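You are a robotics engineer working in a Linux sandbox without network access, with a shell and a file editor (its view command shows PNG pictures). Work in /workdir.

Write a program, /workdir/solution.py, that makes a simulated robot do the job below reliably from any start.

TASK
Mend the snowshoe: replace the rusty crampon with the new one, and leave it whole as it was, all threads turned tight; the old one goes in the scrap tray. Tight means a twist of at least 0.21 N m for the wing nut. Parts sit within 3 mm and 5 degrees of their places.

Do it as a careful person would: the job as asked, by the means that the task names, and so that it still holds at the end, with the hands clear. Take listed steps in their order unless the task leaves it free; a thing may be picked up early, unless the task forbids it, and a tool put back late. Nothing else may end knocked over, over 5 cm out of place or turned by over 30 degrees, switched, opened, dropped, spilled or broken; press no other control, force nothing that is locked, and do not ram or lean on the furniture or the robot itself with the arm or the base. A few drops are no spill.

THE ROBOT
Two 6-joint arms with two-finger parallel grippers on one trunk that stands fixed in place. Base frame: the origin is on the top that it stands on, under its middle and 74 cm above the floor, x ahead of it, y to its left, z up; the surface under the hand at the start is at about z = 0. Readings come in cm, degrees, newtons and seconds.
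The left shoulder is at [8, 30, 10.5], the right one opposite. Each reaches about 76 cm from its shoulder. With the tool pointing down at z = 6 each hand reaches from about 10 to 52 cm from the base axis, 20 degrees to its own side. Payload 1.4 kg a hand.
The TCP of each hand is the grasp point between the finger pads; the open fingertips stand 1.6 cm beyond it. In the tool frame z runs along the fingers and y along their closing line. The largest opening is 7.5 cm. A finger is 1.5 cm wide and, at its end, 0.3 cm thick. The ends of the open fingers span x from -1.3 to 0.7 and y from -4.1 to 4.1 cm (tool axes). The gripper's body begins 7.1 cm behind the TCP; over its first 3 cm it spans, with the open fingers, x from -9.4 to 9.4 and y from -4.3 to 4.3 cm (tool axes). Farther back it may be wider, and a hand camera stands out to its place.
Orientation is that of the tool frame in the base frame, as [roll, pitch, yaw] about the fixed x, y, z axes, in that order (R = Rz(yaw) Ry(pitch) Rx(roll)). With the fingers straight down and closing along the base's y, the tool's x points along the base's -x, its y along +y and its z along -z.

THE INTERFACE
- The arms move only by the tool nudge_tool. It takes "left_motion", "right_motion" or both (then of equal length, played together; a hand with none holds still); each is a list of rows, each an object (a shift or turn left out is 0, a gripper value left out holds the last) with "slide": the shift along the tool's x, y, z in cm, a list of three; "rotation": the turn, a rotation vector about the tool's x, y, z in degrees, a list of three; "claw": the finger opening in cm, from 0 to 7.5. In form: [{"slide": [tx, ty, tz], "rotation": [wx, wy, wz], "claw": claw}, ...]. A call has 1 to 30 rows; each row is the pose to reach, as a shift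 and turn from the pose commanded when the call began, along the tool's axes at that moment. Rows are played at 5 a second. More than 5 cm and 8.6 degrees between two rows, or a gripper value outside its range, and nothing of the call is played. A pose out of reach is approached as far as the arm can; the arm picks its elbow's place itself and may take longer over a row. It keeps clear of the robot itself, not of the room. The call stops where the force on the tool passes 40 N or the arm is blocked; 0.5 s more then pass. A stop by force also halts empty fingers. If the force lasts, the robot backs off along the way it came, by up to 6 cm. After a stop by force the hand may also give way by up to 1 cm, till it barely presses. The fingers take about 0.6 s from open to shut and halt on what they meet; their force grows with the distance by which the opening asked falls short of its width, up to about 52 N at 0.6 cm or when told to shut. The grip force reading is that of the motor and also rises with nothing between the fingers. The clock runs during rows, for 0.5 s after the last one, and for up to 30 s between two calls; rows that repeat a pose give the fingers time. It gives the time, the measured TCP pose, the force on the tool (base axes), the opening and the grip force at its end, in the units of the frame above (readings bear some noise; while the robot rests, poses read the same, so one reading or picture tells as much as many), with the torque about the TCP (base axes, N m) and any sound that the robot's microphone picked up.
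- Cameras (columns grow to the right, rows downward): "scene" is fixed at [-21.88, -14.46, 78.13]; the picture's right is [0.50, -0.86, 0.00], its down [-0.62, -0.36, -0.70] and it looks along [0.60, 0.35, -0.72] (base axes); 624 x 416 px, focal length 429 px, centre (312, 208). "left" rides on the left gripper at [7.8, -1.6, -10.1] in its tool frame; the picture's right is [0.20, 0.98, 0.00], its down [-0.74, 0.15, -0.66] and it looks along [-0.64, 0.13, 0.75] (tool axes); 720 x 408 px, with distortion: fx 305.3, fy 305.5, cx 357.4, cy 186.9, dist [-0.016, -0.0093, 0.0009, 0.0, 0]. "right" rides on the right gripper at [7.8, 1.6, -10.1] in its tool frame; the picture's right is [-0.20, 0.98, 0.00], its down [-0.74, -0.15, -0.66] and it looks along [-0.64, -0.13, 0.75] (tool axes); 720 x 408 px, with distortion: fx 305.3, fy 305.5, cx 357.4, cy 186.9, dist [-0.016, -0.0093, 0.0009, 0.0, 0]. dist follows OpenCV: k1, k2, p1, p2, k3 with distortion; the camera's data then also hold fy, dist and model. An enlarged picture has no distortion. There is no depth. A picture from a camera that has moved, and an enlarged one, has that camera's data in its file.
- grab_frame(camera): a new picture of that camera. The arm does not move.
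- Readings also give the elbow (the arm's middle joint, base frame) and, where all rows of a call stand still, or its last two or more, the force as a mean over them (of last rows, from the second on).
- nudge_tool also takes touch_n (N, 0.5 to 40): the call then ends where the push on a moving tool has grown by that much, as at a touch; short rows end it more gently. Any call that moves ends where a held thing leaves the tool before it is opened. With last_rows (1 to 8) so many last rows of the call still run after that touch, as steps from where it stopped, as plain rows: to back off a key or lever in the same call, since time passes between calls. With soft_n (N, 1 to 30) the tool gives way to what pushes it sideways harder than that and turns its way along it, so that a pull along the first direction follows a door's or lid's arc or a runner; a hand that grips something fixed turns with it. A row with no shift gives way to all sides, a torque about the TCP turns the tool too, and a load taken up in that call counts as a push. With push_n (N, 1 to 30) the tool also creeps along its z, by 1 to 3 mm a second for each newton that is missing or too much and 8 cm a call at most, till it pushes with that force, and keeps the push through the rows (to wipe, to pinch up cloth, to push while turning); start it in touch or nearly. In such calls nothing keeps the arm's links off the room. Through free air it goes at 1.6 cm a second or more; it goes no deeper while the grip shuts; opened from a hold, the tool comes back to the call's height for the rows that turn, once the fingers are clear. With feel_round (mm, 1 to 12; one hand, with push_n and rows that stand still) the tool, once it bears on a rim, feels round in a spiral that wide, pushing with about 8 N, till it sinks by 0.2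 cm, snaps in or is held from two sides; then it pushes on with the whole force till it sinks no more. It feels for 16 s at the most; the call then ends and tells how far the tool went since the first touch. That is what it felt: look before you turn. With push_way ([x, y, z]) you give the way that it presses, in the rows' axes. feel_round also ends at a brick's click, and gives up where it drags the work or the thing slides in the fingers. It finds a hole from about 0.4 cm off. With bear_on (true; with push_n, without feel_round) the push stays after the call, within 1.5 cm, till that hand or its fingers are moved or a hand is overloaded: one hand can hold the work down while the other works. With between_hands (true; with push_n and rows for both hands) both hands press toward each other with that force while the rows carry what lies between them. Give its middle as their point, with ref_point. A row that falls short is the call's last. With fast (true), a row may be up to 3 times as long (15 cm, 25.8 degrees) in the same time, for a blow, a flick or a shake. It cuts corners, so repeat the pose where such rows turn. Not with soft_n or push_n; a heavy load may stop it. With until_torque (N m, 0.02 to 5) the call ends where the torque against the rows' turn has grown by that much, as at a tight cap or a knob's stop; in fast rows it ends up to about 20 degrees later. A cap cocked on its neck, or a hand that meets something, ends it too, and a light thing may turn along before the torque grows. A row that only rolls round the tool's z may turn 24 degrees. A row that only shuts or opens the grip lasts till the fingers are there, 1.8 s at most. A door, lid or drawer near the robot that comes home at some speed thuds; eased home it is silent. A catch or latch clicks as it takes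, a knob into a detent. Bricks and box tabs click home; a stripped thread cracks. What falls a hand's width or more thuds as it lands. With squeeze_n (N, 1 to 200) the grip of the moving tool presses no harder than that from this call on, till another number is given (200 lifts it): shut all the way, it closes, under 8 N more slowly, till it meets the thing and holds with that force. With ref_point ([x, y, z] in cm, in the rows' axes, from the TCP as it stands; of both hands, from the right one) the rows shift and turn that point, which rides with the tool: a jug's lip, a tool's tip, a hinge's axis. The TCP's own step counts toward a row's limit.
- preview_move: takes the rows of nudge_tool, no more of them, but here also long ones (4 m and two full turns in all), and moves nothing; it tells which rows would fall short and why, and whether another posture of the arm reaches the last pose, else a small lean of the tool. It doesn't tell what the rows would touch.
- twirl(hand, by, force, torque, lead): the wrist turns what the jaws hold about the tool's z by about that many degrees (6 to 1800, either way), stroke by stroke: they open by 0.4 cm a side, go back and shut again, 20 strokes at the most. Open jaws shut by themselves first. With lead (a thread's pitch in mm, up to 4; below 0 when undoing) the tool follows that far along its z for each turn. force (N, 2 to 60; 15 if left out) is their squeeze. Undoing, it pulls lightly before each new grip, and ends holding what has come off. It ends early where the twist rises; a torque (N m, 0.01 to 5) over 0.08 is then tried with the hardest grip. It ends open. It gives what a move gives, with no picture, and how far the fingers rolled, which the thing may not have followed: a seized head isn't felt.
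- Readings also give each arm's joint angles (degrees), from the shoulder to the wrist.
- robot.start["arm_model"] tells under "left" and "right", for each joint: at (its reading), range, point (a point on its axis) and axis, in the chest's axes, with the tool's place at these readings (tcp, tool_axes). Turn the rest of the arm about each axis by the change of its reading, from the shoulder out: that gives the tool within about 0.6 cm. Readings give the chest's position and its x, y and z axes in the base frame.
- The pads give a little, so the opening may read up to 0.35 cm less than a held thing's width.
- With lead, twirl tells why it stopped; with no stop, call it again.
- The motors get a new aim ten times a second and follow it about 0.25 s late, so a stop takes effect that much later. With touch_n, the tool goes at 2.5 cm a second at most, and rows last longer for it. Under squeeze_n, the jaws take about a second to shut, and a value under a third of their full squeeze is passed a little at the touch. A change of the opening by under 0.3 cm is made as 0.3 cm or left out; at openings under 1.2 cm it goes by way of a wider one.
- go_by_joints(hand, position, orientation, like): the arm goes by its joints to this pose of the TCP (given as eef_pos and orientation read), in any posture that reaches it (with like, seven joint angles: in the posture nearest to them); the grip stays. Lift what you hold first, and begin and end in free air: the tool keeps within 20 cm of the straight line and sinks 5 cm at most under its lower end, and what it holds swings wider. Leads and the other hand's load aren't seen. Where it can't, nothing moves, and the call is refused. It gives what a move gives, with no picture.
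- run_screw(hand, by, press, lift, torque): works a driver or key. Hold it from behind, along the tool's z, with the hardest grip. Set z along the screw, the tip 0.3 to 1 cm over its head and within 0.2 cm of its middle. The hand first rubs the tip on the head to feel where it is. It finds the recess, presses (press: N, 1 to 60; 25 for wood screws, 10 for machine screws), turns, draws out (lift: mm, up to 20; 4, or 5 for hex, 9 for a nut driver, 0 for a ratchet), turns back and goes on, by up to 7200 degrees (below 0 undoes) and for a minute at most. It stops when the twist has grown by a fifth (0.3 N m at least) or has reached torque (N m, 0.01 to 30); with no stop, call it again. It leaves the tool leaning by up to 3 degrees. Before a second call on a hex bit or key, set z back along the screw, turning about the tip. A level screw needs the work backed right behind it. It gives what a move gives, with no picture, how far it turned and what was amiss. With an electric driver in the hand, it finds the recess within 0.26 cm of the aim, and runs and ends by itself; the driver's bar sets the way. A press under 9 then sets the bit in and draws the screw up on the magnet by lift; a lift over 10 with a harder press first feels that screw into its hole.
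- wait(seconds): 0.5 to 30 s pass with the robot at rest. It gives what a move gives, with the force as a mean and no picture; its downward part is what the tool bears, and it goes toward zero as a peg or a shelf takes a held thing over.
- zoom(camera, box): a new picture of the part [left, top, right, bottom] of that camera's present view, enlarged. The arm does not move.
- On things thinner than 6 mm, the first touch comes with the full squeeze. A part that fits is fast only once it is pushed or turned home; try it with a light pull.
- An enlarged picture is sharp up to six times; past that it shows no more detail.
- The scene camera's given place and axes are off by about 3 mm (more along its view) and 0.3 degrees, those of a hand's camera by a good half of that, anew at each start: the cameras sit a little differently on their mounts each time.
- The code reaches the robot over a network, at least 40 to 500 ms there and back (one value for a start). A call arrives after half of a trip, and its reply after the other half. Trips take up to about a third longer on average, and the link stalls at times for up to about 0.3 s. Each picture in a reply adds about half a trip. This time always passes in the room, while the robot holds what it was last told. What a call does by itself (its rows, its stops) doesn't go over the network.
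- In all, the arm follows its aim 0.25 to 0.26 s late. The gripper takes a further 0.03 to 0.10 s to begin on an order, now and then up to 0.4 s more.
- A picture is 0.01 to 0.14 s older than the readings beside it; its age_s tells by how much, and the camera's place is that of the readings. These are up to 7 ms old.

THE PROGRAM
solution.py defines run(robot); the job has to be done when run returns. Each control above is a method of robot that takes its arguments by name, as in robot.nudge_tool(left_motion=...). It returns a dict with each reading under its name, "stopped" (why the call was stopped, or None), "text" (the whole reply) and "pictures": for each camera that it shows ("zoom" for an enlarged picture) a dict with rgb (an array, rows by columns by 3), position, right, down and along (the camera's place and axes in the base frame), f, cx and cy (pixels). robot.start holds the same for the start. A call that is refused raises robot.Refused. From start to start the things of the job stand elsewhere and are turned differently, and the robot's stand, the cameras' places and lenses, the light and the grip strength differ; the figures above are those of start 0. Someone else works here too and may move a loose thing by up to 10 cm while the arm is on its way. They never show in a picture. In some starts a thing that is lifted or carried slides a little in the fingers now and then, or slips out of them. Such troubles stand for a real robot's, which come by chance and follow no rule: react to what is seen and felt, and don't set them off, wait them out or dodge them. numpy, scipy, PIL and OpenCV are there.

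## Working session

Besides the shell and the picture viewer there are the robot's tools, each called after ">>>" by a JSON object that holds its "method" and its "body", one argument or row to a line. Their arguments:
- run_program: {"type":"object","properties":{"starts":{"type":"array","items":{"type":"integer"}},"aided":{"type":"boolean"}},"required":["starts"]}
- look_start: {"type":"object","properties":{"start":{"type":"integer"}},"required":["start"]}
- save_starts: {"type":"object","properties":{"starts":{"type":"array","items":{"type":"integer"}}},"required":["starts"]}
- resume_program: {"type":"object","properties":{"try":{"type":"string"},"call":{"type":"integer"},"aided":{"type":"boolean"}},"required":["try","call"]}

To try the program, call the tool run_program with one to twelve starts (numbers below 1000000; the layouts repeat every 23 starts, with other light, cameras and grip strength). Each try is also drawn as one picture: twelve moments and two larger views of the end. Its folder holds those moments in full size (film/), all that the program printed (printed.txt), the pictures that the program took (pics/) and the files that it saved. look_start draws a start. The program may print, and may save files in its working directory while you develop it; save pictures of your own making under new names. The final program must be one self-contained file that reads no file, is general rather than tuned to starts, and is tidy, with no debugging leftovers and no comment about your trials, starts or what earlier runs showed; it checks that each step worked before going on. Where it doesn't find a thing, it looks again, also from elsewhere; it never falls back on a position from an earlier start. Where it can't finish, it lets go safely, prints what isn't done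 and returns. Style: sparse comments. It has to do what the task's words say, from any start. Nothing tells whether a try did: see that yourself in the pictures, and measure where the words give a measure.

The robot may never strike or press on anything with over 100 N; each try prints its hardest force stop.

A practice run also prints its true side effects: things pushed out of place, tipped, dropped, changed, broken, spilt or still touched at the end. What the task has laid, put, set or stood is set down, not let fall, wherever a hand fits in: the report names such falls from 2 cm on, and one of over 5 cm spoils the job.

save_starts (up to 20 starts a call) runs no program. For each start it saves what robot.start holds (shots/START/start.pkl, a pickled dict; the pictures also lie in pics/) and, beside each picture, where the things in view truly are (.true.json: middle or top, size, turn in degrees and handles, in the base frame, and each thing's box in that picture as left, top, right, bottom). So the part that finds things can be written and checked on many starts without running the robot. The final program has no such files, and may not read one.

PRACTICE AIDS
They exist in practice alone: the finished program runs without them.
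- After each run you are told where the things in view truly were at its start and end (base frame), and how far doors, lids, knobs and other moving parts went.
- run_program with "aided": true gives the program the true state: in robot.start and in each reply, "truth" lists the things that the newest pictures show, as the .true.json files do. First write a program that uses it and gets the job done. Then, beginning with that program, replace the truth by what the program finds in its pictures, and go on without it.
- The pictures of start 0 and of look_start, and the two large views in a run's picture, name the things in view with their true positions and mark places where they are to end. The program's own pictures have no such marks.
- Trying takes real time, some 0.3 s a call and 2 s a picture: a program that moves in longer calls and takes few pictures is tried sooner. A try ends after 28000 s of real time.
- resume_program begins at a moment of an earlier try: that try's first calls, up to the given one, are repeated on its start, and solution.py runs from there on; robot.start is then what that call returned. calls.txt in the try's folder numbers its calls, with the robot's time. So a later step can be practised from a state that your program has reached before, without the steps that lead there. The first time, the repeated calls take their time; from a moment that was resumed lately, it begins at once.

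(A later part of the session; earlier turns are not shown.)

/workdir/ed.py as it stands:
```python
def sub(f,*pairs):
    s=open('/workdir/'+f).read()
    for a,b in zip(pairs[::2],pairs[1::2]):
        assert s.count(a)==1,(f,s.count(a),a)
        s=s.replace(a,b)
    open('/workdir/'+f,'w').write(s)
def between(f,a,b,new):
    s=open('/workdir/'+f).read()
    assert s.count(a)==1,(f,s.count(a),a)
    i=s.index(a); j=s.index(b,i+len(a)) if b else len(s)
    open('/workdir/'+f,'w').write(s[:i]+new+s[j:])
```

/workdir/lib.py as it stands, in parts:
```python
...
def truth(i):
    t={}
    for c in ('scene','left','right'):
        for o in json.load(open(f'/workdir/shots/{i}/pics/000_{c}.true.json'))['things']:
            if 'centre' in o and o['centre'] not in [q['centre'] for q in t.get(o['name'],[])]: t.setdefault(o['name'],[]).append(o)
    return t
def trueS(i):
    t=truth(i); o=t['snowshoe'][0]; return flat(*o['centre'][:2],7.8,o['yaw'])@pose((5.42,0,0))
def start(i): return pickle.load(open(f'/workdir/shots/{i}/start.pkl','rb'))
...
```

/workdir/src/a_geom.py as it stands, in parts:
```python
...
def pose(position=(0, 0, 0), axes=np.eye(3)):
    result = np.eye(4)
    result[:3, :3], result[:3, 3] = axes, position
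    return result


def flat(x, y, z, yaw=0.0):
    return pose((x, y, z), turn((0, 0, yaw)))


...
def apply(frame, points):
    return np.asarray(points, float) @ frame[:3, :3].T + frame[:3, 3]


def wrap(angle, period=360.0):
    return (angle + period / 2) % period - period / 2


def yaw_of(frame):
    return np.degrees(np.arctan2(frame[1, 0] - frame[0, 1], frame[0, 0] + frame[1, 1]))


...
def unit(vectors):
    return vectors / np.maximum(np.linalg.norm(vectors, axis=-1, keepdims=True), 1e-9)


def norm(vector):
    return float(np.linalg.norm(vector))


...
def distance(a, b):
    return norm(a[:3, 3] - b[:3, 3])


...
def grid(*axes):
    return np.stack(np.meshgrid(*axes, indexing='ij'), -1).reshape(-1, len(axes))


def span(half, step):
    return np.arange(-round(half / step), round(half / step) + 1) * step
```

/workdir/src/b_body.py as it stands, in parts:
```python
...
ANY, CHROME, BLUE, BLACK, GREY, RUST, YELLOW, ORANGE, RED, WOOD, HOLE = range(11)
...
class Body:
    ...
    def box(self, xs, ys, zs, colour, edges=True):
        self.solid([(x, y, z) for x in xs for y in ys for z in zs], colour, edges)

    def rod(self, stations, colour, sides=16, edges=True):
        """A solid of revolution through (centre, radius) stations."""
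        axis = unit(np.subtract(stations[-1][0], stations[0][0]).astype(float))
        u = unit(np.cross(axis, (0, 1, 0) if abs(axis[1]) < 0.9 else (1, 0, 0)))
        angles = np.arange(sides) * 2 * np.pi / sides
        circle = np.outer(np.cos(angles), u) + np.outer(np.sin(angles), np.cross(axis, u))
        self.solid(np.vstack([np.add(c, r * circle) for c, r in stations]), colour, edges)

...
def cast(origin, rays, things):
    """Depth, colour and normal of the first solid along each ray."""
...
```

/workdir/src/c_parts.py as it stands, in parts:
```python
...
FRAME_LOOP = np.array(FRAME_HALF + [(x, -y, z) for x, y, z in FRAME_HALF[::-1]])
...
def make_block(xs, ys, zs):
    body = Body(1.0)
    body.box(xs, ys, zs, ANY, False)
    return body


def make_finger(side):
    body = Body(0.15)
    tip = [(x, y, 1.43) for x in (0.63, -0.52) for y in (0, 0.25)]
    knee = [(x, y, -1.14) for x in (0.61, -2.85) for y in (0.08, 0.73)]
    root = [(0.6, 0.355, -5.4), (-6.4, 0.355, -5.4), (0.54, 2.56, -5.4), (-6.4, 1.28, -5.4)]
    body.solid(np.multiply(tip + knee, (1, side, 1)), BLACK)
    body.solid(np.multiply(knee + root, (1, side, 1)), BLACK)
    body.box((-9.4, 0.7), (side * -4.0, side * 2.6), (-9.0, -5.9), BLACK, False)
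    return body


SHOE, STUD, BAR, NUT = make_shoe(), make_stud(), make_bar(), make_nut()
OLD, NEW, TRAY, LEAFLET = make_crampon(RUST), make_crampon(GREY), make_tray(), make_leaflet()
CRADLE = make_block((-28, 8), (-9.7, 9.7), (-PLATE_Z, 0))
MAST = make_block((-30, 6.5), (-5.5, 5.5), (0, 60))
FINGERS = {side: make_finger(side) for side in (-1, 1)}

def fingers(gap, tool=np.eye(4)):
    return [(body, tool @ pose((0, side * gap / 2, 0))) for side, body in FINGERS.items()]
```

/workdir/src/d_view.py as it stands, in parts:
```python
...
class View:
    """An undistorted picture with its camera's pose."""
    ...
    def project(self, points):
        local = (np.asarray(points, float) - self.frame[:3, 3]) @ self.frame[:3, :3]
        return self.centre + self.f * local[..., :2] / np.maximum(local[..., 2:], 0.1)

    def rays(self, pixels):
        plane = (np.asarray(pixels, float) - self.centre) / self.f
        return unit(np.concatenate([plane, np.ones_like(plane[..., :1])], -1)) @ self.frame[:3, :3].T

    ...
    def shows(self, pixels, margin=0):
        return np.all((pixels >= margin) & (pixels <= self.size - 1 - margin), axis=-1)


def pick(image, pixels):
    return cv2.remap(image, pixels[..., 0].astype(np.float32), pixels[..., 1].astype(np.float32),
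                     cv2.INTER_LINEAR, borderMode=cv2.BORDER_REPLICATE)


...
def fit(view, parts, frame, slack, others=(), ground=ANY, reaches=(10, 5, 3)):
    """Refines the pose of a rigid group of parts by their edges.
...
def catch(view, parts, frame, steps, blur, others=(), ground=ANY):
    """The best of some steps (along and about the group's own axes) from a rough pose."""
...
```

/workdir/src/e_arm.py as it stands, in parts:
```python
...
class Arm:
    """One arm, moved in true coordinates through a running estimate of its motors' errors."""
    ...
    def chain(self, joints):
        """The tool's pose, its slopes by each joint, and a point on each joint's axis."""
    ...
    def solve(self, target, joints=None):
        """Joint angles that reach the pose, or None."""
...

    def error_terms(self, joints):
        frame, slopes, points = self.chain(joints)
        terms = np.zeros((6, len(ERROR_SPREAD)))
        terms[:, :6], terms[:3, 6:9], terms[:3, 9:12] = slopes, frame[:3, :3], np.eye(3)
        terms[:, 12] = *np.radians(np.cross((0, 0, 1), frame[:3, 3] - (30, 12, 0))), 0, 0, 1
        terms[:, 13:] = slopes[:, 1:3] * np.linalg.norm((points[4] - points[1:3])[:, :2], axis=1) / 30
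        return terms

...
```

View /workdir/v/a.png

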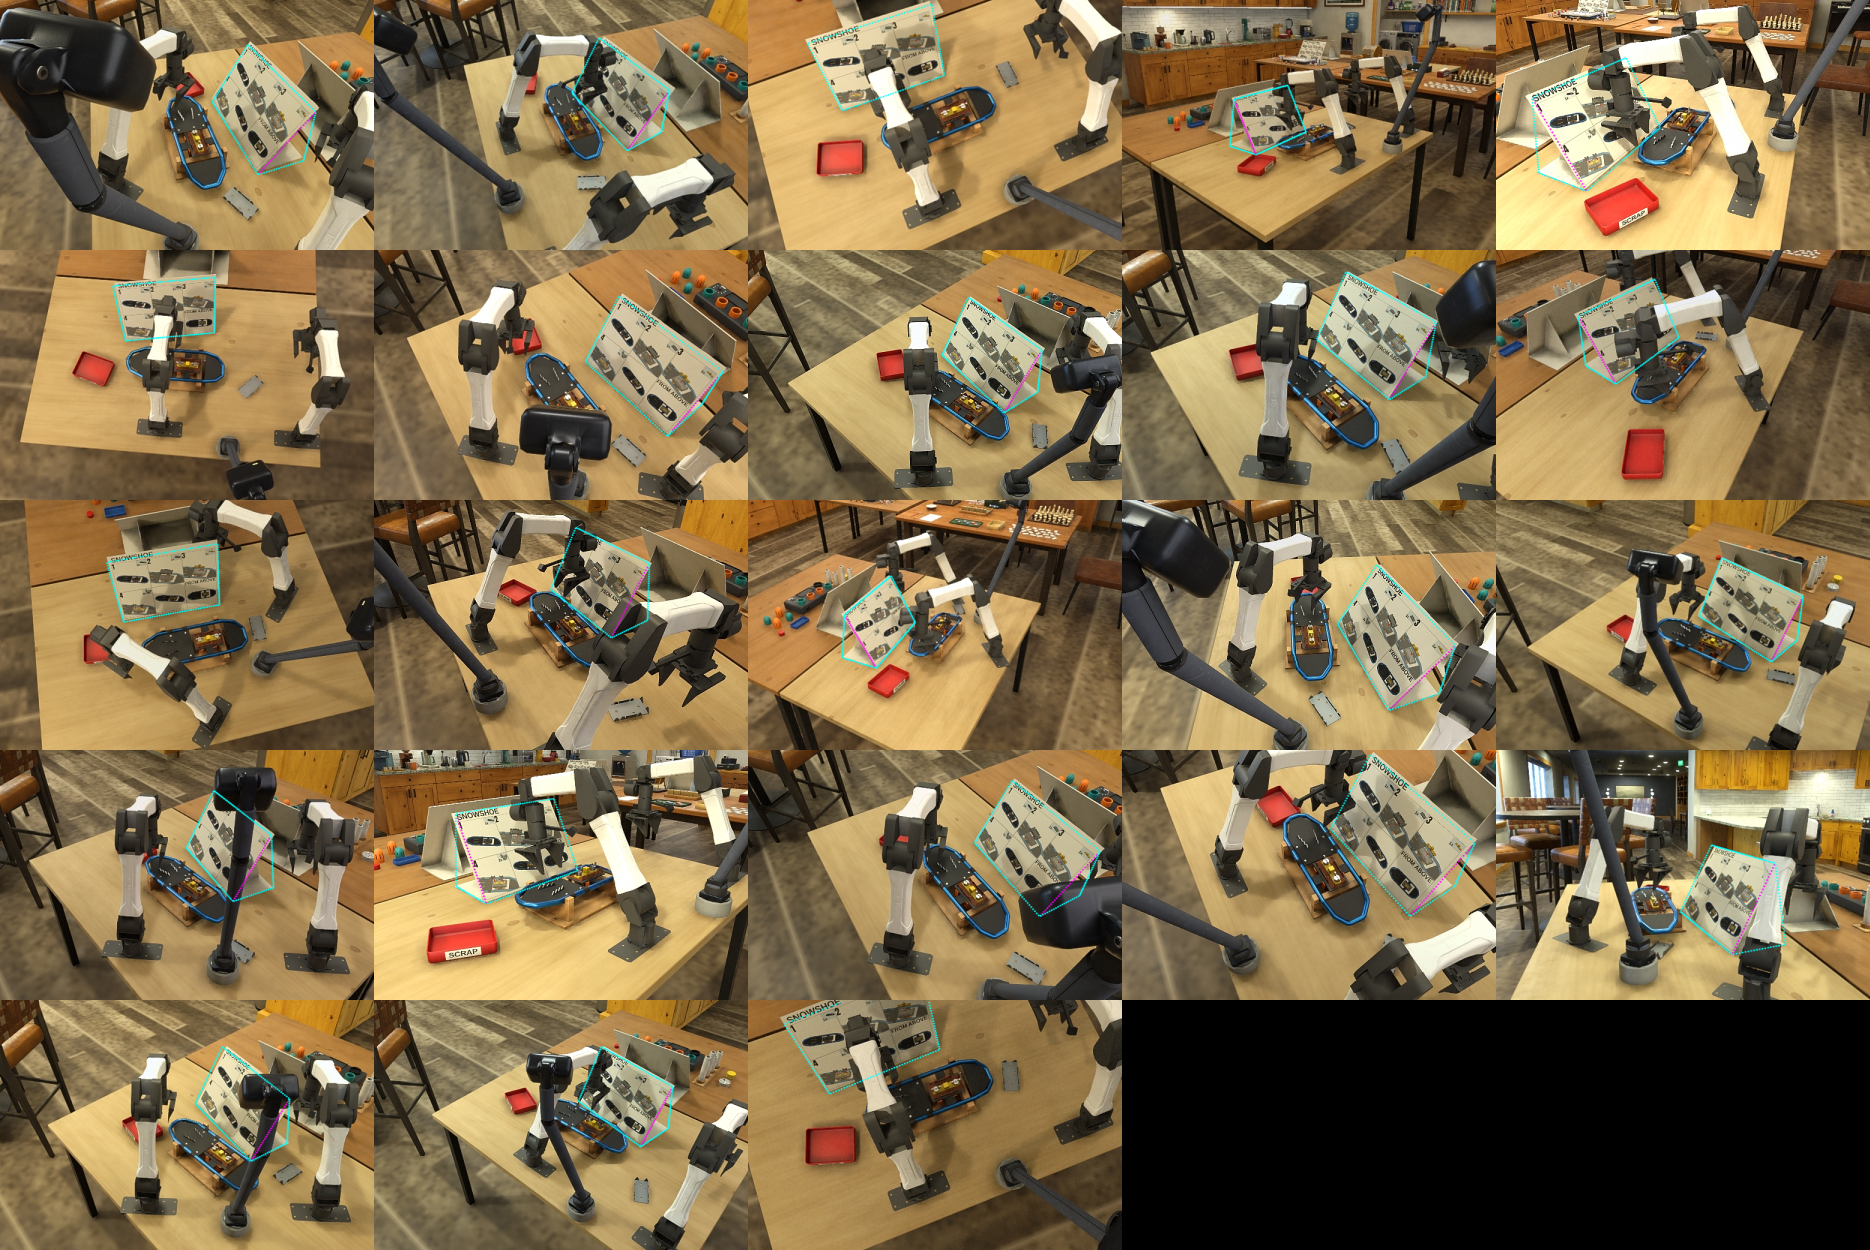

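```bash
cd /workdir; python3 - <<'E'
from lib import *
def tri(obs):
    A=np.zeros((3,3));b=np.zeros(3); L=[]
    for i,p in obs:
        v=View(start(i)['pictures']['scene']); d=v.rays(np.array(p,float)); P=np.eye(3)-np.outer(d,d); A+=P; b+=P@v.frame[:3,3]; L.append((P,v.frame[:3,3]))
    x=np.linalg.solve(A,b); print(x,[round(norm(P@(x-o)),1) for P,o in L])
tri([(5,(413,387)),(14,(260,108)),(21,(302,125)),(6,(318,303)),(15,(408,62))])
tri([(5,(380,328)),(14,(287,370)),(21,(318,345)),(2,(452,308))])
for i in (0,3,5,6,12,19): print(start(i)['pictures']['scene']['position'])
E
```

```text
[-12.44   0.91  66.9 ] [0.9, 1.7, 1.3, 0.8, 0.8]
[-2.32  2.16  4.73] [3.1, 4.2, 3.1, 4.1]
[-21.88 -14.46  78.13]
[-77.55 149.05  68.43]
[-11.48  16.12 150.85]
[-26.35  -2.35  99.74]
[ 72.65 148.38 108.78]
[-61.93 -54.58  45.34]
```

```bash
cd /workdir; python3 - <<'E'
from ed import *
sub('src/c_parts.py',"MAST = make_block((-30, 6.5), (-5.5, 5.5), (0, 60))\n","MAST, HAND = make_mast(), make_hand()\n",
"def make_finger(side):",'''def make_mast():
    body = make_block((-19, -6), (-9, 9), (60, 74))
    body.rod([((1, 0, 0), 5.5), ((1, 0, 10), 5.0)], ANY, 8, False)
    body.rod([((0.5, 0, 8), 3.0), ((-12, 0, 62), 3.0)], ANY, 8, False)
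    return body


def make_hand():
    """The gripper's body and the camera, as seen from afar."""
    body = make_block((-9.4, 0.7), (-5.5, 5.5), (-14, -5.9))
    body.box((0, 10), (-3, 3), (-14, -9), ANY, False)
    return body


def make_finger(side):''')
sub('src/e_arm.py',"    def error_terms(self, joints):",'''    def shape(self):
        """Solids that cover the arm as it stands."""
        frame, _, points = self.chain(self.joints)
        links = make_block(points[0, 0] + (-4, 4), points[0, 1] + (-10.5, 10.5), (0, 1))
        for a, b in zip([points[0] * (1, 1, 0), *points[1:4]], [points[0] + (0, 0, 7), *points[[2, 3, 5]]]):
            links.rod([(a - 3 * unit(b - a), 4.7), (b + 3 * unit(b - a), 4.7)], ANY, 8, False)
        return [(links, pose()), (HAND, frame), *fingers(self.gap, frame)]

    def error_terms(self, joints):''')
E
cat > src/f_find.py <<'E'


# ---------------------------------------------------------------- finding things

TABLE_AREA = ((0, 85), (-50, 85))
Pattern = namedtuple('Pattern', 'body colour inside outside cell yaws')


def border(half_x, half_y, z, step):
    points = grid(np.linspace(-half_x, half_x, round(2 * half_x / step) + 1),
                  np.linspace(-half_y, half_y, round(2 * half_y / step) + 1), [z])
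    return points[(np.abs(points[:, :2]) > (half_x - 1e-6, half_y - 1e-6)).any(1)]


def frame_points(scale):
    ends = zip(FRAME_LOOP, np.roll(FRAME_LOOP, 1, 0))
    points = np.vstack([np.linspace(a, b, int(norm(b - a) / 1.5) + 1, endpoint=False) for a, b in ends])
    return (points - (-5.5, 0, 0)) * (1 + scale / 21, 1 + scale / 6.6, 1) + (-5.5, 0, 0)


def leaflet_points(xs, shares):
    return np.array([(x, -9.65 + 13.45 * max(share, 0) + 30 * min(share, 0), 26.5 * max(share, 0))
                     for x in xs for share in shares])


SHOE_PATTERN = Pattern(SHOE, BLUE, frame_points(0), np.vstack([frame_points(-2.5), frame_points(2.5)])[::2], 0.5,
                       np.arange(0, 360, 3))
TRAY_PATTERN = Pattern(TRAY, RED, np.vstack([border(7.3, 5.3, 3, 2), grid(span(5, 2.5), span(3, 3), [1.5])]),
                       border(10, 8, 3, 2), 0.5, np.arange(0, 180, 6))
NEW_PATTERN = Pattern(NEW, GREY, grid(span(4.5, 1.5), span(1.8, 1.8), [0.5]), border(7.2, 4.5, 0.5, 1.5), 0.5,
                      np.arange(0, 180, 9))
LEAFLET_PATTERN = Pattern(LEAFLET, GREY, leaflet_points(span(19.5, 3.9), np.linspace(0.05, 0.95, 7)),
                          np.vstack([leaflet_points((-23, 23), np.linspace(0.05, 0.95, 14)),
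                                     leaflet_points(span(20, 2.5), (-0.06, 1.07))]), 1.0, np.arange(-180, 0, 3))


def tinted(view, colour):
    red_green, green_blue, brightness = np.moveaxis(view.look, 2, 0)
    if colour == BLUE:
        return (red_green < -0.25) & (brightness > -0.7)
    if colour == RED:
        return (red_green > 0.65) & (green_blue < 0.4)
    if colour == RUST:
        return (red_green > 0.32) & (green_blue < 0.55)
    if colour == YELLOW:
        return (green_blue > 0.85) & (red_green < 0.45)
    return (np.abs(red_green) < 0.14) & (green_blue < 0.27) & (brightness > -0.3)


def hidden(view, things, step=4):
    """Which pixels the things cover."""
    columns, rows = (np.arange(step / 2, size, step) for size in view.size)
    depth = cast(view.frame[:3, 3], view.rays(grid(rows, columns)[:, ::-1]), things)[0]
    covered = np.isfinite(depth).reshape(len(rows), len(columns)).astype(np.uint8)
    return cv2.resize(cv2.dilate(covered, np.ones((3, 3))), tuple(view.size), interpolation=cv2.INTER_NEAREST) > 0


def spots(view, pattern, z, things, area=TABLE_AREA, count=4):
    """The poses at height z where a pattern's colour fits best, with their scores, best first."""
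    evidence = np.where(hidden(view, things), 0, np.where(tinted(view, pattern.colour), 1, -1)).astype(np.float32)
    evidence = cv2.GaussianBlur(evidence, (0, 0), 1.0)
    points = np.vstack([pattern.inside, pattern.outside])
    weights = np.repeat([1 / len(pattern.inside), -1 / len(pattern.outside)],
                        [len(pattern.inside), len(pattern.outside)]) / 2
    pad = int(np.linalg.norm(points[:, :2], axis=1).max() / pattern.cell) + 2
    xs, ys = (np.arange(low - pad * pattern.cell, high + pad * pattern.cell, pattern.cell) for low, high in area)
    levels = np.round(points[:, 2] * 2) / 2
    maps = {}
    for level in np.unique(levels):
        cells = grid(xs, ys, [z + level]).reshape(len(xs), len(ys), 3)
        pixels = view.project(cells)
        maps[level] = pick(evidence, pixels) * view.shows(pixels) * ((cells - view.frame[:3, 3]) @ view.frame[:3, 2] > 1)
    scores = np.zeros((len(pattern.yaws), len(xs) - 2 * pad, len(ys) - 2 * pad), np.float32)
    for score, yaw in zip(scores, pattern.yaws):
        offsets = np.round(apply(flat(0, 0, 0, yaw), points)[:, :2] / pattern.cell).astype(int) + pad
        for (i, j), level, weight in zip(offsets, levels, weights):
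            score += np.float32(weight) * maps[level][i:i + score.shape[0], j:j + score.shape[1]]
    found = []
    for _ in range(count):
        k, i, j = np.unravel_index(scores.argmax(), scores.shape)
        found.append((flat(xs[i + pad], ys[j + pad], z, pattern.yaws[k]), float(scores[k, i, j])))
        similar = np.abs(wrap(pattern.yaws - pattern.yaws[k])) < 40
        scores[similar, max(i - 6, 0):i + 7, max(j - 6, 0):j + 7] = -1
    return found


def confirm(view, parts, guess, things, reach, angle, slack):
    """Fits the edges of parts that stand level, from a rough pose."""
    step = norm(guess[:3, 3] - view.frame[:3, 3]) / view.f * 3
    steps = grid(span(reach, max(step, reach / 12)), span(reach, max(step, reach / 12)), [0], [0], [0], span(angle, 3))
    guess = catch(view, parts, guess, steps, 3, things, WOOD)
    return fit(view, parts, guess, slack, things, WOOD, (10, 6, 4, 3))
E
cat > t9.py <<'E'
from lib import *
import sys
class R: pass
for i in range(23):
    r=R(); r.start=s=start(i); v=View(s['pictures']['scene']); t=truth(i); S=trueS(i)
    arms=[Arm(r,h) for h in ('left','right')]
    things=[(MAST,pose())]+arms[0].shape()+arms[1].shape()
    def P(n): o=[o for o in t[n] if o['yaw']!=45][0]; return flat(*o['centre'][:2],0,o['yaw'])
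    out=f'{i:2d}'
    for name,pat,z,T,per in (('shoe',SHOE_PATTERN,7.8,S,360),('leaf',LEAFLET_PATTERN,0,P('leaflet'),360),('tray',TRAY_PATTERN,0,P('scrap tray'),180),('new',NEW_PATTERN,0,P('crampon'),180)):
        t0=time.time()
        f=spots(v,pat,z,things+([(SHOE,S)] if name!='shoe' else [])+([(LEAFLET,P('leaflet'))] if name=='new' else []))
        e=[(round(sc,2),round(distance(F,T),1),round(wrap(yaw_of(F)-yaw_of(T),per))) for F,sc in f]
        out+=f' | {name} {e[0]} {e[1][0]}'+('' if e[0][1]<3 else ' BAD'+str([k for k in range(4) if e[k][1]<3]))
        if i==0: print(name,time.time()-t0)
    print(out)
E
python3 t9.py
```

```text
shoe 0.31432271003723145
leaf 0.09175634384155273
tray 0.05224156379699707
new 0.029410600662231445
 0 | shoe (0.24, 1.2, 0) 0.24 | leaf (0.65, 1.4, 2) 0.5 | tray (0.26, 48.7, -16) 0.24 BAD[] | new (0.95, 1.2, 0) 0.65
 1 | shoe (0.74, 1.0, 0) 0.64 | leaf (0.55, 5.1, -4) 0.49 BAD[] | tray (0.38, 62.6, 34) 0.36 BAD[] | new (0.88, 0.6, 1) 0.75
 2 | shoe (0.58, 0.5, 0) 0.51 | leaf (0.64, 0.6, 2) 0.46 | tray (0.97, 0.4, 1) 0.65 | new (0.98, 0.2, 2) 0.98
 3 | shoe (0.27, 2.1, 0) 0.19 | leaf (0.58, 4.9, 15) 0.53 BAD[] | tray (0.8, 0.9, -3) 0.58 | new (0.37, 73.1, 30) 0.34 BAD[]
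 4 | shoe (0.54, 1.4, 0) 0.4 | leaf (0.61, 10.6, 7) 0.5 BAD[] | tray (0.99, 0.6, 0) 0.64 | new (0.41, 83.5, 54) 0.39 BAD[]
 5 | shoe (0.63, 0.5, 0) 0.54 | leaf (0.53, 1.6, 2) 0.44 | tray (0.96, 0.6, 4) 0.64 | new (0.99, 0.6, 0) 0.63
 6 | shoe (0.16, 81.7, 141) 0.14 BAD[] | leaf (0.64, 3.1, 5) 0.48 BAD[] | tray (0.27, 53.0, 52) 0.27 BAD[] | new (0.62, 70.5, -28) 0.6 BAD[]
 7 | shoe (0.61, 0.3, 0) 0.57 | leaf (0.65, 1.9, 6) 0.47 | tray (0.71, 1.2, 1) 0.61 | new (0.57, 100.3, -15) 0.53 BAD[]
 8 | shoe (0.66, 0.4, 0) 0.59 | leaf (0.64, 1.2, -2) 0.53 | tray (0.63, 1.1, 1) 0.53 | new (0.66, 101.0, 13) 0.57 BAD[]
 9 | shoe (0.32, 0.6, 0) 0.22 | leaf (0.53, 31.3, 6) 0.47 BAD[] | tray (1.0, 0.3, 1) 0.66 | new (0.57, 72.0, -20) 0.56 BAD[]
10 | shoe (0.63, 0.3, 0) 0.55 | leaf (0.69, 1.7, 2) 0.49 | tray (0.4, 2.0, 16) 0.39 | new (0.85, 0.7, 4) 0.59
11 | shoe (0.69, 0.5, 0) 0.52 | leaf (0.46, 5.2, -17) 0.43 BAD[] | tray (0.56, 1.9, -1) 0.48 | new (0.6, 0.3, 6) 0.47
12 | shoe (0.18, 12.5, 39) 0.17 BAD[1] | leaf (0.58, 9.3, 1) 0.54 BAD[1] | tray (0.92, 0.5, 2) 0.61 | new (0.7, 73.4, -3) 0.65 BAD[]
13 | shoe (0.67, 0.4, 0) 0.65 | leaf (0.76, 1.0, 1) 0.54 | tray (0.32, 48.1, 81) 0.32 BAD[] | new (0.99, 0.4, 0) 0.62
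14 | shoe (0.54, 1.0, 0) 0.45 | leaf (0.59, 2.2, 4) 0.45 | tray (0.4, 54.9, -53) 0.35 BAD[1, 2, 3] | new (0.67, 1.1, 2) 0.56
15 | shoe (0.56, 0.2, 0) 0.49 | leaf (0.32, 69.3, -10) 0.32 BAD[] | tray (0.4, 72.7, -67) 0.39 BAD[] | new (0.71, 111.3, -26) 0.56 BAD[]
16 | shoe (0.54, 1.0, 0) 0.38 | leaf (0.49, 22.2, -5) 0.49 BAD[] | tray (0.9, 0.7, -1) 0.64 | new (0.57, 72.4, 30) 0.55 BAD[]
17 | shoe (0.47, 0.5, 0) 0.47 | leaf (0.35, 13.2, -41) 0.34 BAD[] | tray (0.33, 48.8, -77) 0.33 BAD[] | new (0.62, 83.7, -50) 0.59 BAD[]
18 | shoe (0.87, 0.5, 0) 0.69 | leaf (0.56, 1.1, -1) 0.46 | tray (0.37, 56.0, 6) 0.37 BAD[1, 3] | new (0.53, 48.3, -21) 0.49 BAD[3]
19 | shoe (0.36, 0.4, 0) 0.33 | leaf (0.75, 0.7, -4) 0.67 | tray (0.38, 76.8, 21) 0.33 BAD[] | new (0.64, 81.2, 41) 0.6 BAD[]
20 | shoe (0.55, 1.1, 0) 0.47 | leaf (0.28, 41.4, 140) 0.26 BAD[] | tray (0.4, 56.7, -51) 0.36 BAD[] | new (0.97, 1.0, -1) 0.62
21 | shoe (0.46, 0.5, 0) 0.4 | leaf (0.48, 24.8, 10) 0.46 BAD[] | tray (0.44, 1.9, -1) 0.39 | new (1.0, 0.5, -4) 0.71
22 | shoe (0.58, 0.7, 0) 0.54 | leaf (0.53, 1.2, -2) 0.36 | tray (0.98, 1.0, 0) 0.67 | new (0.98, 0.5, 1) 0.82
```

```bash
cd /workdir; wc -l src/*.py *.py; cat build.sh; cat src/a_geom.py src/b_body.py src/c_parts.py
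```

```text
    95 src/a_geom.py
    91 src/b_body.py
   134 src/c_parts.py
   160 src/d_view.py
   239 src/e_arm.py
    92 src/f_find.py
   326 src/g_job.py
    38 base.py
    61 dbg.py
    27 dev.py
    10 e1.py
    20 e10.py
    24 e11.py
     8 e2.py
    29 e3.py
    19 e4.py
    48 e5.py
    29 e5h.py
    49 e6.py
    23 e7.py
    20 e8.py
    60 e9.py
    11 ed.py
    47 lib.py
    12 mont.py
   133 pm.py
  1108 solution.py
    17 t1.py
    22 t2.py
    20 t3.py
    14 t4.py
    20 t5.py
    29 t6.py
    31 t7.py
    13 t8.py
    16 t9.py
    11 tile.py
  3106 total
#!/bin/bash
# usage: build.sh [experiment.py]
cd /workdir
if [ -n "$1" ]; then cat $(ls src/*.py | grep -v z_run) dbg.py $1 > solution.py; else cat src/*.py > solution.py; fi
python3 -m py_compile solution.py
"""Replace the rusty crampon of a snowshoe. Lengths are in cm, angles in degrees, poses are 4x4 matrices."""
from collections import namedtuple

import cv2
import numpy as np
from scipy.spatial import ConvexHull
from scipy.spatial.transform import Rotation


# ---------------------------------------------------------------- poses

def turn(vector):
    return Rotation.from_rotvec(vector, degrees=True).as_matrix()


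def turn_vector(matrix):
    return Rotation.from_matrix(matrix[:3, :3]).as_rotvec(degrees=True)


def pose(position=(0, 0, 0), axes=np.eye(3)):
    result = np.eye(4)
    result[:3, :3], result[:3, 3] = axes, position
    return result


def flat(x, y, z, yaw=0.0):
    return pose((x, y, z), turn((0, 0, yaw)))


def inv(frame):
    return pose(-frame[:3, :3].T @ frame[:3, 3], frame[:3, :3].T)


def apply(frame, points):
    return np.asarray(points, float) @ frame[:3, :3].T + frame[:3, 3]


def wrap(angle, period=360.0):
    return (angle + period / 2) % period - period / 2


def yaw_of(frame):
    return np.degrees(np.arctan2(frame[1, 0] - frame[0, 1], frame[0, 0] + frame[1, 1]))


def tilt_of(frame):
    return np.degrees(np.arccos(np.clip(frame[2, 2], -1, 1)))


def unit(vectors):
    return vectors / np.maximum(np.linalg.norm(vectors, axis=-1, keepdims=True), 1e-9)


def norm(vector):
    return float(np.linalg.norm(vector))


def nudge(step):
    return pose(step[:3], turn(step[3:]))


def levelled(frame, z):
    return flat(frame[0, 3], frame[1, 3], z, yaw_of(frame))


def difference(a, b):
    return np.r_[a[:3, 3] - b[:3, 3], turn_vector(a[:3, :3] @ b[:3, :3].T)]


def distance(a, b):
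    return norm(a[:3, 3] - b[:3, 3])


def shifted(frame, change):
    """The pose moved along (and turned about) the base's axes."""
    change = np.r_[change, np.zeros(6 - len(change))]
    return pose(frame[:3, 3] + change[:3], turn(change[3:]) @ frame[:3, :3])


def raised(frame, height):
    return shifted(frame, (0, 0, height))


def line(a, b, step=2.0, angle=7.5):
    change = difference(b, a)
    count = int(max(1, np.ceil(norm(change[:3]) / step), np.ceil(norm(change[3:]) / angle)))
    return [shifted(a, change * k / count) for k in range(1, count + 1)]


def grid(*axes):
    return np.stack(np.meshgrid(*axes, indexing='ij'), -1).reshape(-1, len(axes))


def span(half, step):
    return np.arange(-round(half / step), round(half / step) + 1) * step


# ---------------------------------------------------------------- shapes

# Typical looks as (log red/green, log green/blue, weighted log brightness); ANY and CHROME have none.
ANY, CHROME, BLUE, BLACK, GREY, RUST, YELLOW, ORANGE, RED, WOOD, HOLE = range(11)
LOOKS = np.array([[0, 0, 0], [0, 0, 0], [-0.8, -0.3, -0.2], [0.03, 0.08, -0.35], [0.03, 0.08, 0.0],
                  [0.55, 0.35, -0.25], [0.15, 1.4, 0.1], [0.7, 0.9, 0.0], [1.2, 0.2, -0.1],
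                  [0.22, 0.5, 0.15], [0.1, 0.2, -0.5]])


class Body:
    """Convex solids, and points sampled along their edges."""

    def __init__(self, spacing):
        self.spacing = spacing
        self.solids = []
        self.samples = np.zeros((0, 15))

    def _sample(self, a, b, normal_a, normal_b, sharp, inner=-1):
        length = norm(b - a)
        count = max(1, round(length / self.spacing))
        rows = [[*(a + (b - a) * (k + 0.5) / count), *(b - a) / length, *normal_a, *normal_b,
                 sharp, inner, length / count / self.spacing] for k in range(count)]
        self.samples = np.vstack([self.samples, rows])

    def solid(self, points, colour, edges=True):
        points = np.array(points, float)
        hull = ConvexHull(points)
        centre = points.mean(0)
        planes = np.unique(hull.equations.round(6), axis=0)
        self.solids.append((planes, centre, np.linalg.norm(points - centre, axis=1).max(), colour))
        normals = hull.equations[:, :3]
        for i, corners in enumerate(hull.simplices if edges else []):
            for k, j in enumerate(hull.neighbors[i]):
                bend = normals[i] @ normals[j]
                if j > i and bend < 0.9999:
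                    self._sample(*points[np.delete(corners, k)], normals[i], normals[j], bend < 0.85)

    def box(self, xs, ys, zs, colour, edges=True):
        self.solid([(x, y, z) for x in xs for y in ys for z in zs], colour, edges)

    def rod(self, stations, colour, sides=16, edges=True):
        """A solid of revolution through (centre, radius) stations."""
        axis = unit(np.subtract(stations[-1][0], stations[0][0]).astype(float))
        u = unit(np.cross(axis, (0, 1, 0) if abs(axis[1]) < 0.9 else (1, 0, 0)))
        angles = np.arange(sides) * 2 * np.pi / sides
        circle = np.outer(np.cos(angles), u) + np.outer(np.sin(angles), np.cross(axis, u))
        self.solid(np.vstack([np.add(c, r * circle) for c, r in stations]), colour, edges)

    def seam(self, points, inner=-1):
        """A line on a face that looks up."""
        points = np.array(points, float)
            self._sample(a, b, (0, 0, 1), (0, 0, 1), True, inner)

    def ring(self, x, y, z, radius):
        angles = np.linspace(0, 2 * np.pi, 21)
        self.seam(np.c_[x + radius * np.cos(angles), y + radius * np.sin(angles), np.full(21, z)], ANY)


def clearance(balls, things):
    """The least room between any of the balls (x, y, z, radius) and the things, for each set of balls."""
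    room = np.full(balls.shape[:-1], np.inf)
    for body, frame in things:
        local = apply(inv(frame), balls[..., :3])
        for planes, *_ in body.solids:
            room = np.minimum(room, (local @ planes[:, :3].T + planes[:, 3]).max(-1) - balls[..., 3])
    return room.min(-1)


def cast(origin, rays, things):
    """Depth, colour and normal of the first solid along each ray."""
    depth = np.full(len(rays), np.inf)
    colours = np.full(len(rays), ANY)
    normals = np.zeros((len(rays), 3))
    for body, frame in things:
        start, ways = apply(inv(frame), origin), rays @ frame[:3, :3]
        for planes, centre, radius, colour in body.solids:
            along = ways @ (centre - start)
            near = np.flatnonzero(norm(centre - start) ** 2 - along ** 2 < radius ** 2)
            if not len(near):
                continue
            slope = ways[near] @ planes[:, :3].T
            t = -(planes[:, :3] @ start + planes[:, 3] + 0.002) / np.where(slope == 0, 1e-12, slope)
            entries = np.where(slope < 0, t, -np.inf)
            entry, leave = entries.max(1), np.where(slope >= 0, t, np.inf).min(1)
            hit = (entry < leave) & (entry > 0) & (entry < depth[near])
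            depth[near[hit]], colours[near[hit]] = entry[hit], colour
            normals[near[hit]] = planes[entries[hit].argmax(1), :3] @ frame[:3, :3].T
    return depth, colours, normals


PLATE_Z, DECK_Z, TRAY_FLOOR = 7.8, -0.68, 0.4
STUDS = (-3.4, 3.4)
STUD_TOP = 2.0
CRAMPON_THICK, BAR_THICK = 0.3, 0.5
KEY = (1.2, -1.7)
FRAME_HALF = [(-26.8, 0.7, -0.81), (-25.07, 3.96, -0.81), (-19.27, 6.6, -0.81), (7.5, 6.6, -0.81),
              (12.5, 5.53, -2.0), (15.8, 2.47, -3.8)]
FRAME_LOOP = np.array(FRAME_HALF + [(x, -y, z) for x, y, z in FRAME_HALF[::-1]])


def make_shoe():
    """The snowshoe about the middle of its binding plate's face, with x toward the nose."""
    body = Body(0.3)
    body.solid([(x * (5.69 - dx), y * (3.39 - dy), z) for x in (-1, 1) for y in (-1, 1)
                for dx, dy, z in ((0.11, 0.11, 0), (0, 0.11, -0.11), (0.11, 0, -0.11), (0, 0.11, -0.39),
                                  (0.11, 0, -0.39), (0.11, 0.11, -0.5))], BLACK)
    body.rod([((*KEY, 0), 0.3), ((*KEY, 0.4), 0.3), ((*KEY, 0.65), 0.18)], ORANGE)
    for a, b in zip(FRAME_LOOP, np.roll(FRAME_LOOP, 1, 0)):
        body.rod([(a, 0.75), (b, 0.75)], BLUE)
    deck = [(-6.45, 6.6), (-19.27, 6.6), (-26.4, 0.3)]
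    body.solid([(x, s * y, z) for x, y in deck for s in (-1, 1) for z in (DECK_Z - 0.2, DECK_Z)], BLACK)
    body.solid([(x, s * y, z + dz) for x, y, z in FRAME_HALF[3:] for s in (-1, 1) for dz in (-0.1, 0.1)], BLACK, False)
    body.box((-1.61, 1.61), (-6.6, 6.6), (-0.92, -0.62), BLACK)
    for s in (-1, 1):
        for x in (-8.05, -14.15):
            body.rod([((x - 1.15, s * 6.6, -0.81), 0.85), ((x + 1.15, s * 6.6, -0.81), 0.85)], BLACK, edges=False)
            body.ring(x + 0.1, s * 4.85, DECK_Z + 0.08, 0.34)
        for xs in ((-9.3, -12.9), (-15.4, -19.0)):
            body.seam([(x, s * 5.85, DECK_Z + 0.01) for x in xs])
        body.solid([(x, s * y + dy, z) for x, y in ((-12.1, 1.95), (-18.0, 2.9)) for dy in (-0.12, 0.12)
                    for z in (DECK_Z, DECK_Z + 1.0)], BLACK, False)
    return body


def make_stud():
    body = Body(0.08)
    body.rod([((0, 0, 0), 0.3), ((0, 0, STUD_TOP - 0.15), 0.3), ((0, 0, STUD_TOP), 0.2)], CHROME)
    return body


def make_crampon(colour):
    body = Body(0.2)
    body.box((-5.4, 5.4), (-2.7, 2.7), (0, CRAMPON_THICK), colour)
    for s in (-1, 1):
        ys = (s * 2.7, s * 2.45)
        body.box((-1.6, 1.6), ys, (CRAMPON_THICK, 1.29), colour)
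        for x in (-4.4, -2.5, 2.5):
            body.solid([(x + k * half, y, z) for k in (-1, 1) for y in ys
                        for half, z in ((0.79, CRAMPON_THICK), (0.15, 1.49))], colour)
        body.solid([(x, s * 1.8 + k * half, z) for k in (-1, 1) for x in (5.15, 5.4)
                    for half, z in ((0.9, CRAMPON_THICK), (0.15, 2.09))], colour)
    for x, y in ((STUDS[0], 0), (STUDS[1], 0), KEY):
        body.ring(x, y, CRAMPON_THICK, 0.375)
    return body


def make_bar():
    body = Body(0.15)
    body.box((-4.6, 4.6), (-1.05, 1.05), (0, BAR_THICK), YELLOW)
    body.solid([(x * (0.79 - dx), y * (0.79 - dy), z) for x in (-1, 1) for y in (-1, 1)
                for dx, dy, z in ((0.06, 0.06, 2.25), (0, 0.06, 2.19), (0.06, 0, 2.19), (0, 0.06, 0.4), (0.06, 0, 0.4))],
               YELLOW)
    for x in STUDS:
        body.ring(x, 0, BAR_THICK, 0.375)
    return body


def make_nut():
    body = Body(0.1)
    body.rod([((0, 0, 0), 0.863), ((0, 0, 1.3), 0.863)], CHROME, 24)
    body.ring(0, 0, 1.3, 0.33)
    wing = ((0.53, 1.3), (0.9, 2.48), (1.495, 2.48), (1.495, 1.1), (0.81, 0.56), (0.53, 0.56))
    for s in (-1, 1):
        body.solid([(s * x, y, z) for y in (-0.195, 0.195) for x, z in wing], CHROME)
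    return body


def make_tray():
    body = Body(0.5)
    body.box((-8, 8), (-6, 6), (0, TRAY_FLOOR), RED)
    for s in (-1, 1):
        body.box((-8, 8), (s * 5.7, s * 6), (0, 3.2), RED)
        body.box((s * 7.7, s * 8), (-6, 6), (0, 3.2), RED)
    return body


def make_leaflet():
    body = Body(1.0)
    body.solid([(x, y, z) for x in (-21, 21) for y, z in ((-9.65, 0), (3.8, 26.5), (9.65, 0))], GREY)
    return body


def make_block(xs, ys, zs):
    body = Body(1.0)
    body.box(xs, ys, zs, ANY, False)
    return body


def make_mast():
    body = make_block((-19, -6), (-9, 9), (60, 74))
    body.rod([((1, 0, 0), 5.5), ((1, 0, 10), 5.0)], ANY, 8, False)
    body.rod([((0.5, 0, 8), 3.0), ((-12, 0, 62), 3.0)], ANY, 8, False)
    return body


def make_hand():
    """The gripper's body and the camera, as seen from afar."""
    body = make_block((-9.4, 0.7), (-5.5, 5.5), (-14, -5.9))
    body.box((0, 10), (-3, 3), (-14, -9), ANY, False)
    return body


def make_finger(side):
    body = Body(0.15)
    tip = [(x, y, 1.43) for x in (0.63, -0.52) for y in (0, 0.25)]
    knee = [(x, y, -1.14) for x in (0.61, -2.85) for y in (0.08, 0.73)]
    root = [(0.6, 0.355, -5.4), (-6.4, 0.355, -5.4), (0.54, 2.56, -5.4), (-6.4, 1.28, -5.4)]
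    body.solid(np.multiply(tip + knee, (1, side, 1)), BLACK)
    body.solid(np.multiply(knee + root, (1, side, 1)), BLACK)
    body.box((-9.4, 0.7), (side * -4.0, side * 2.6), (-9.0, -5.9), BLACK, False)
    return body


SHOE, STUD, BAR, NUT = make_shoe(), make_stud(), make_bar(), make_nut()
OLD, NEW, TRAY, LEAFLET = make_crampon(RUST), make_crampon(GREY), make_tray(), make_leaflet()
CRADLE = make_block((-28, 8), (-9.7, 9.7), (-PLATE_Z, 0))
MAST, HAND = make_mast(), make_hand()
FINGERS = {side: make_finger(side) for side in (-1, 1)}


def fingers(gap, tool=np.eye(4)):
    return [(body, tool @ pose((0, side * gap / 2, 0))) for side, body in FINGERS.items()]
```

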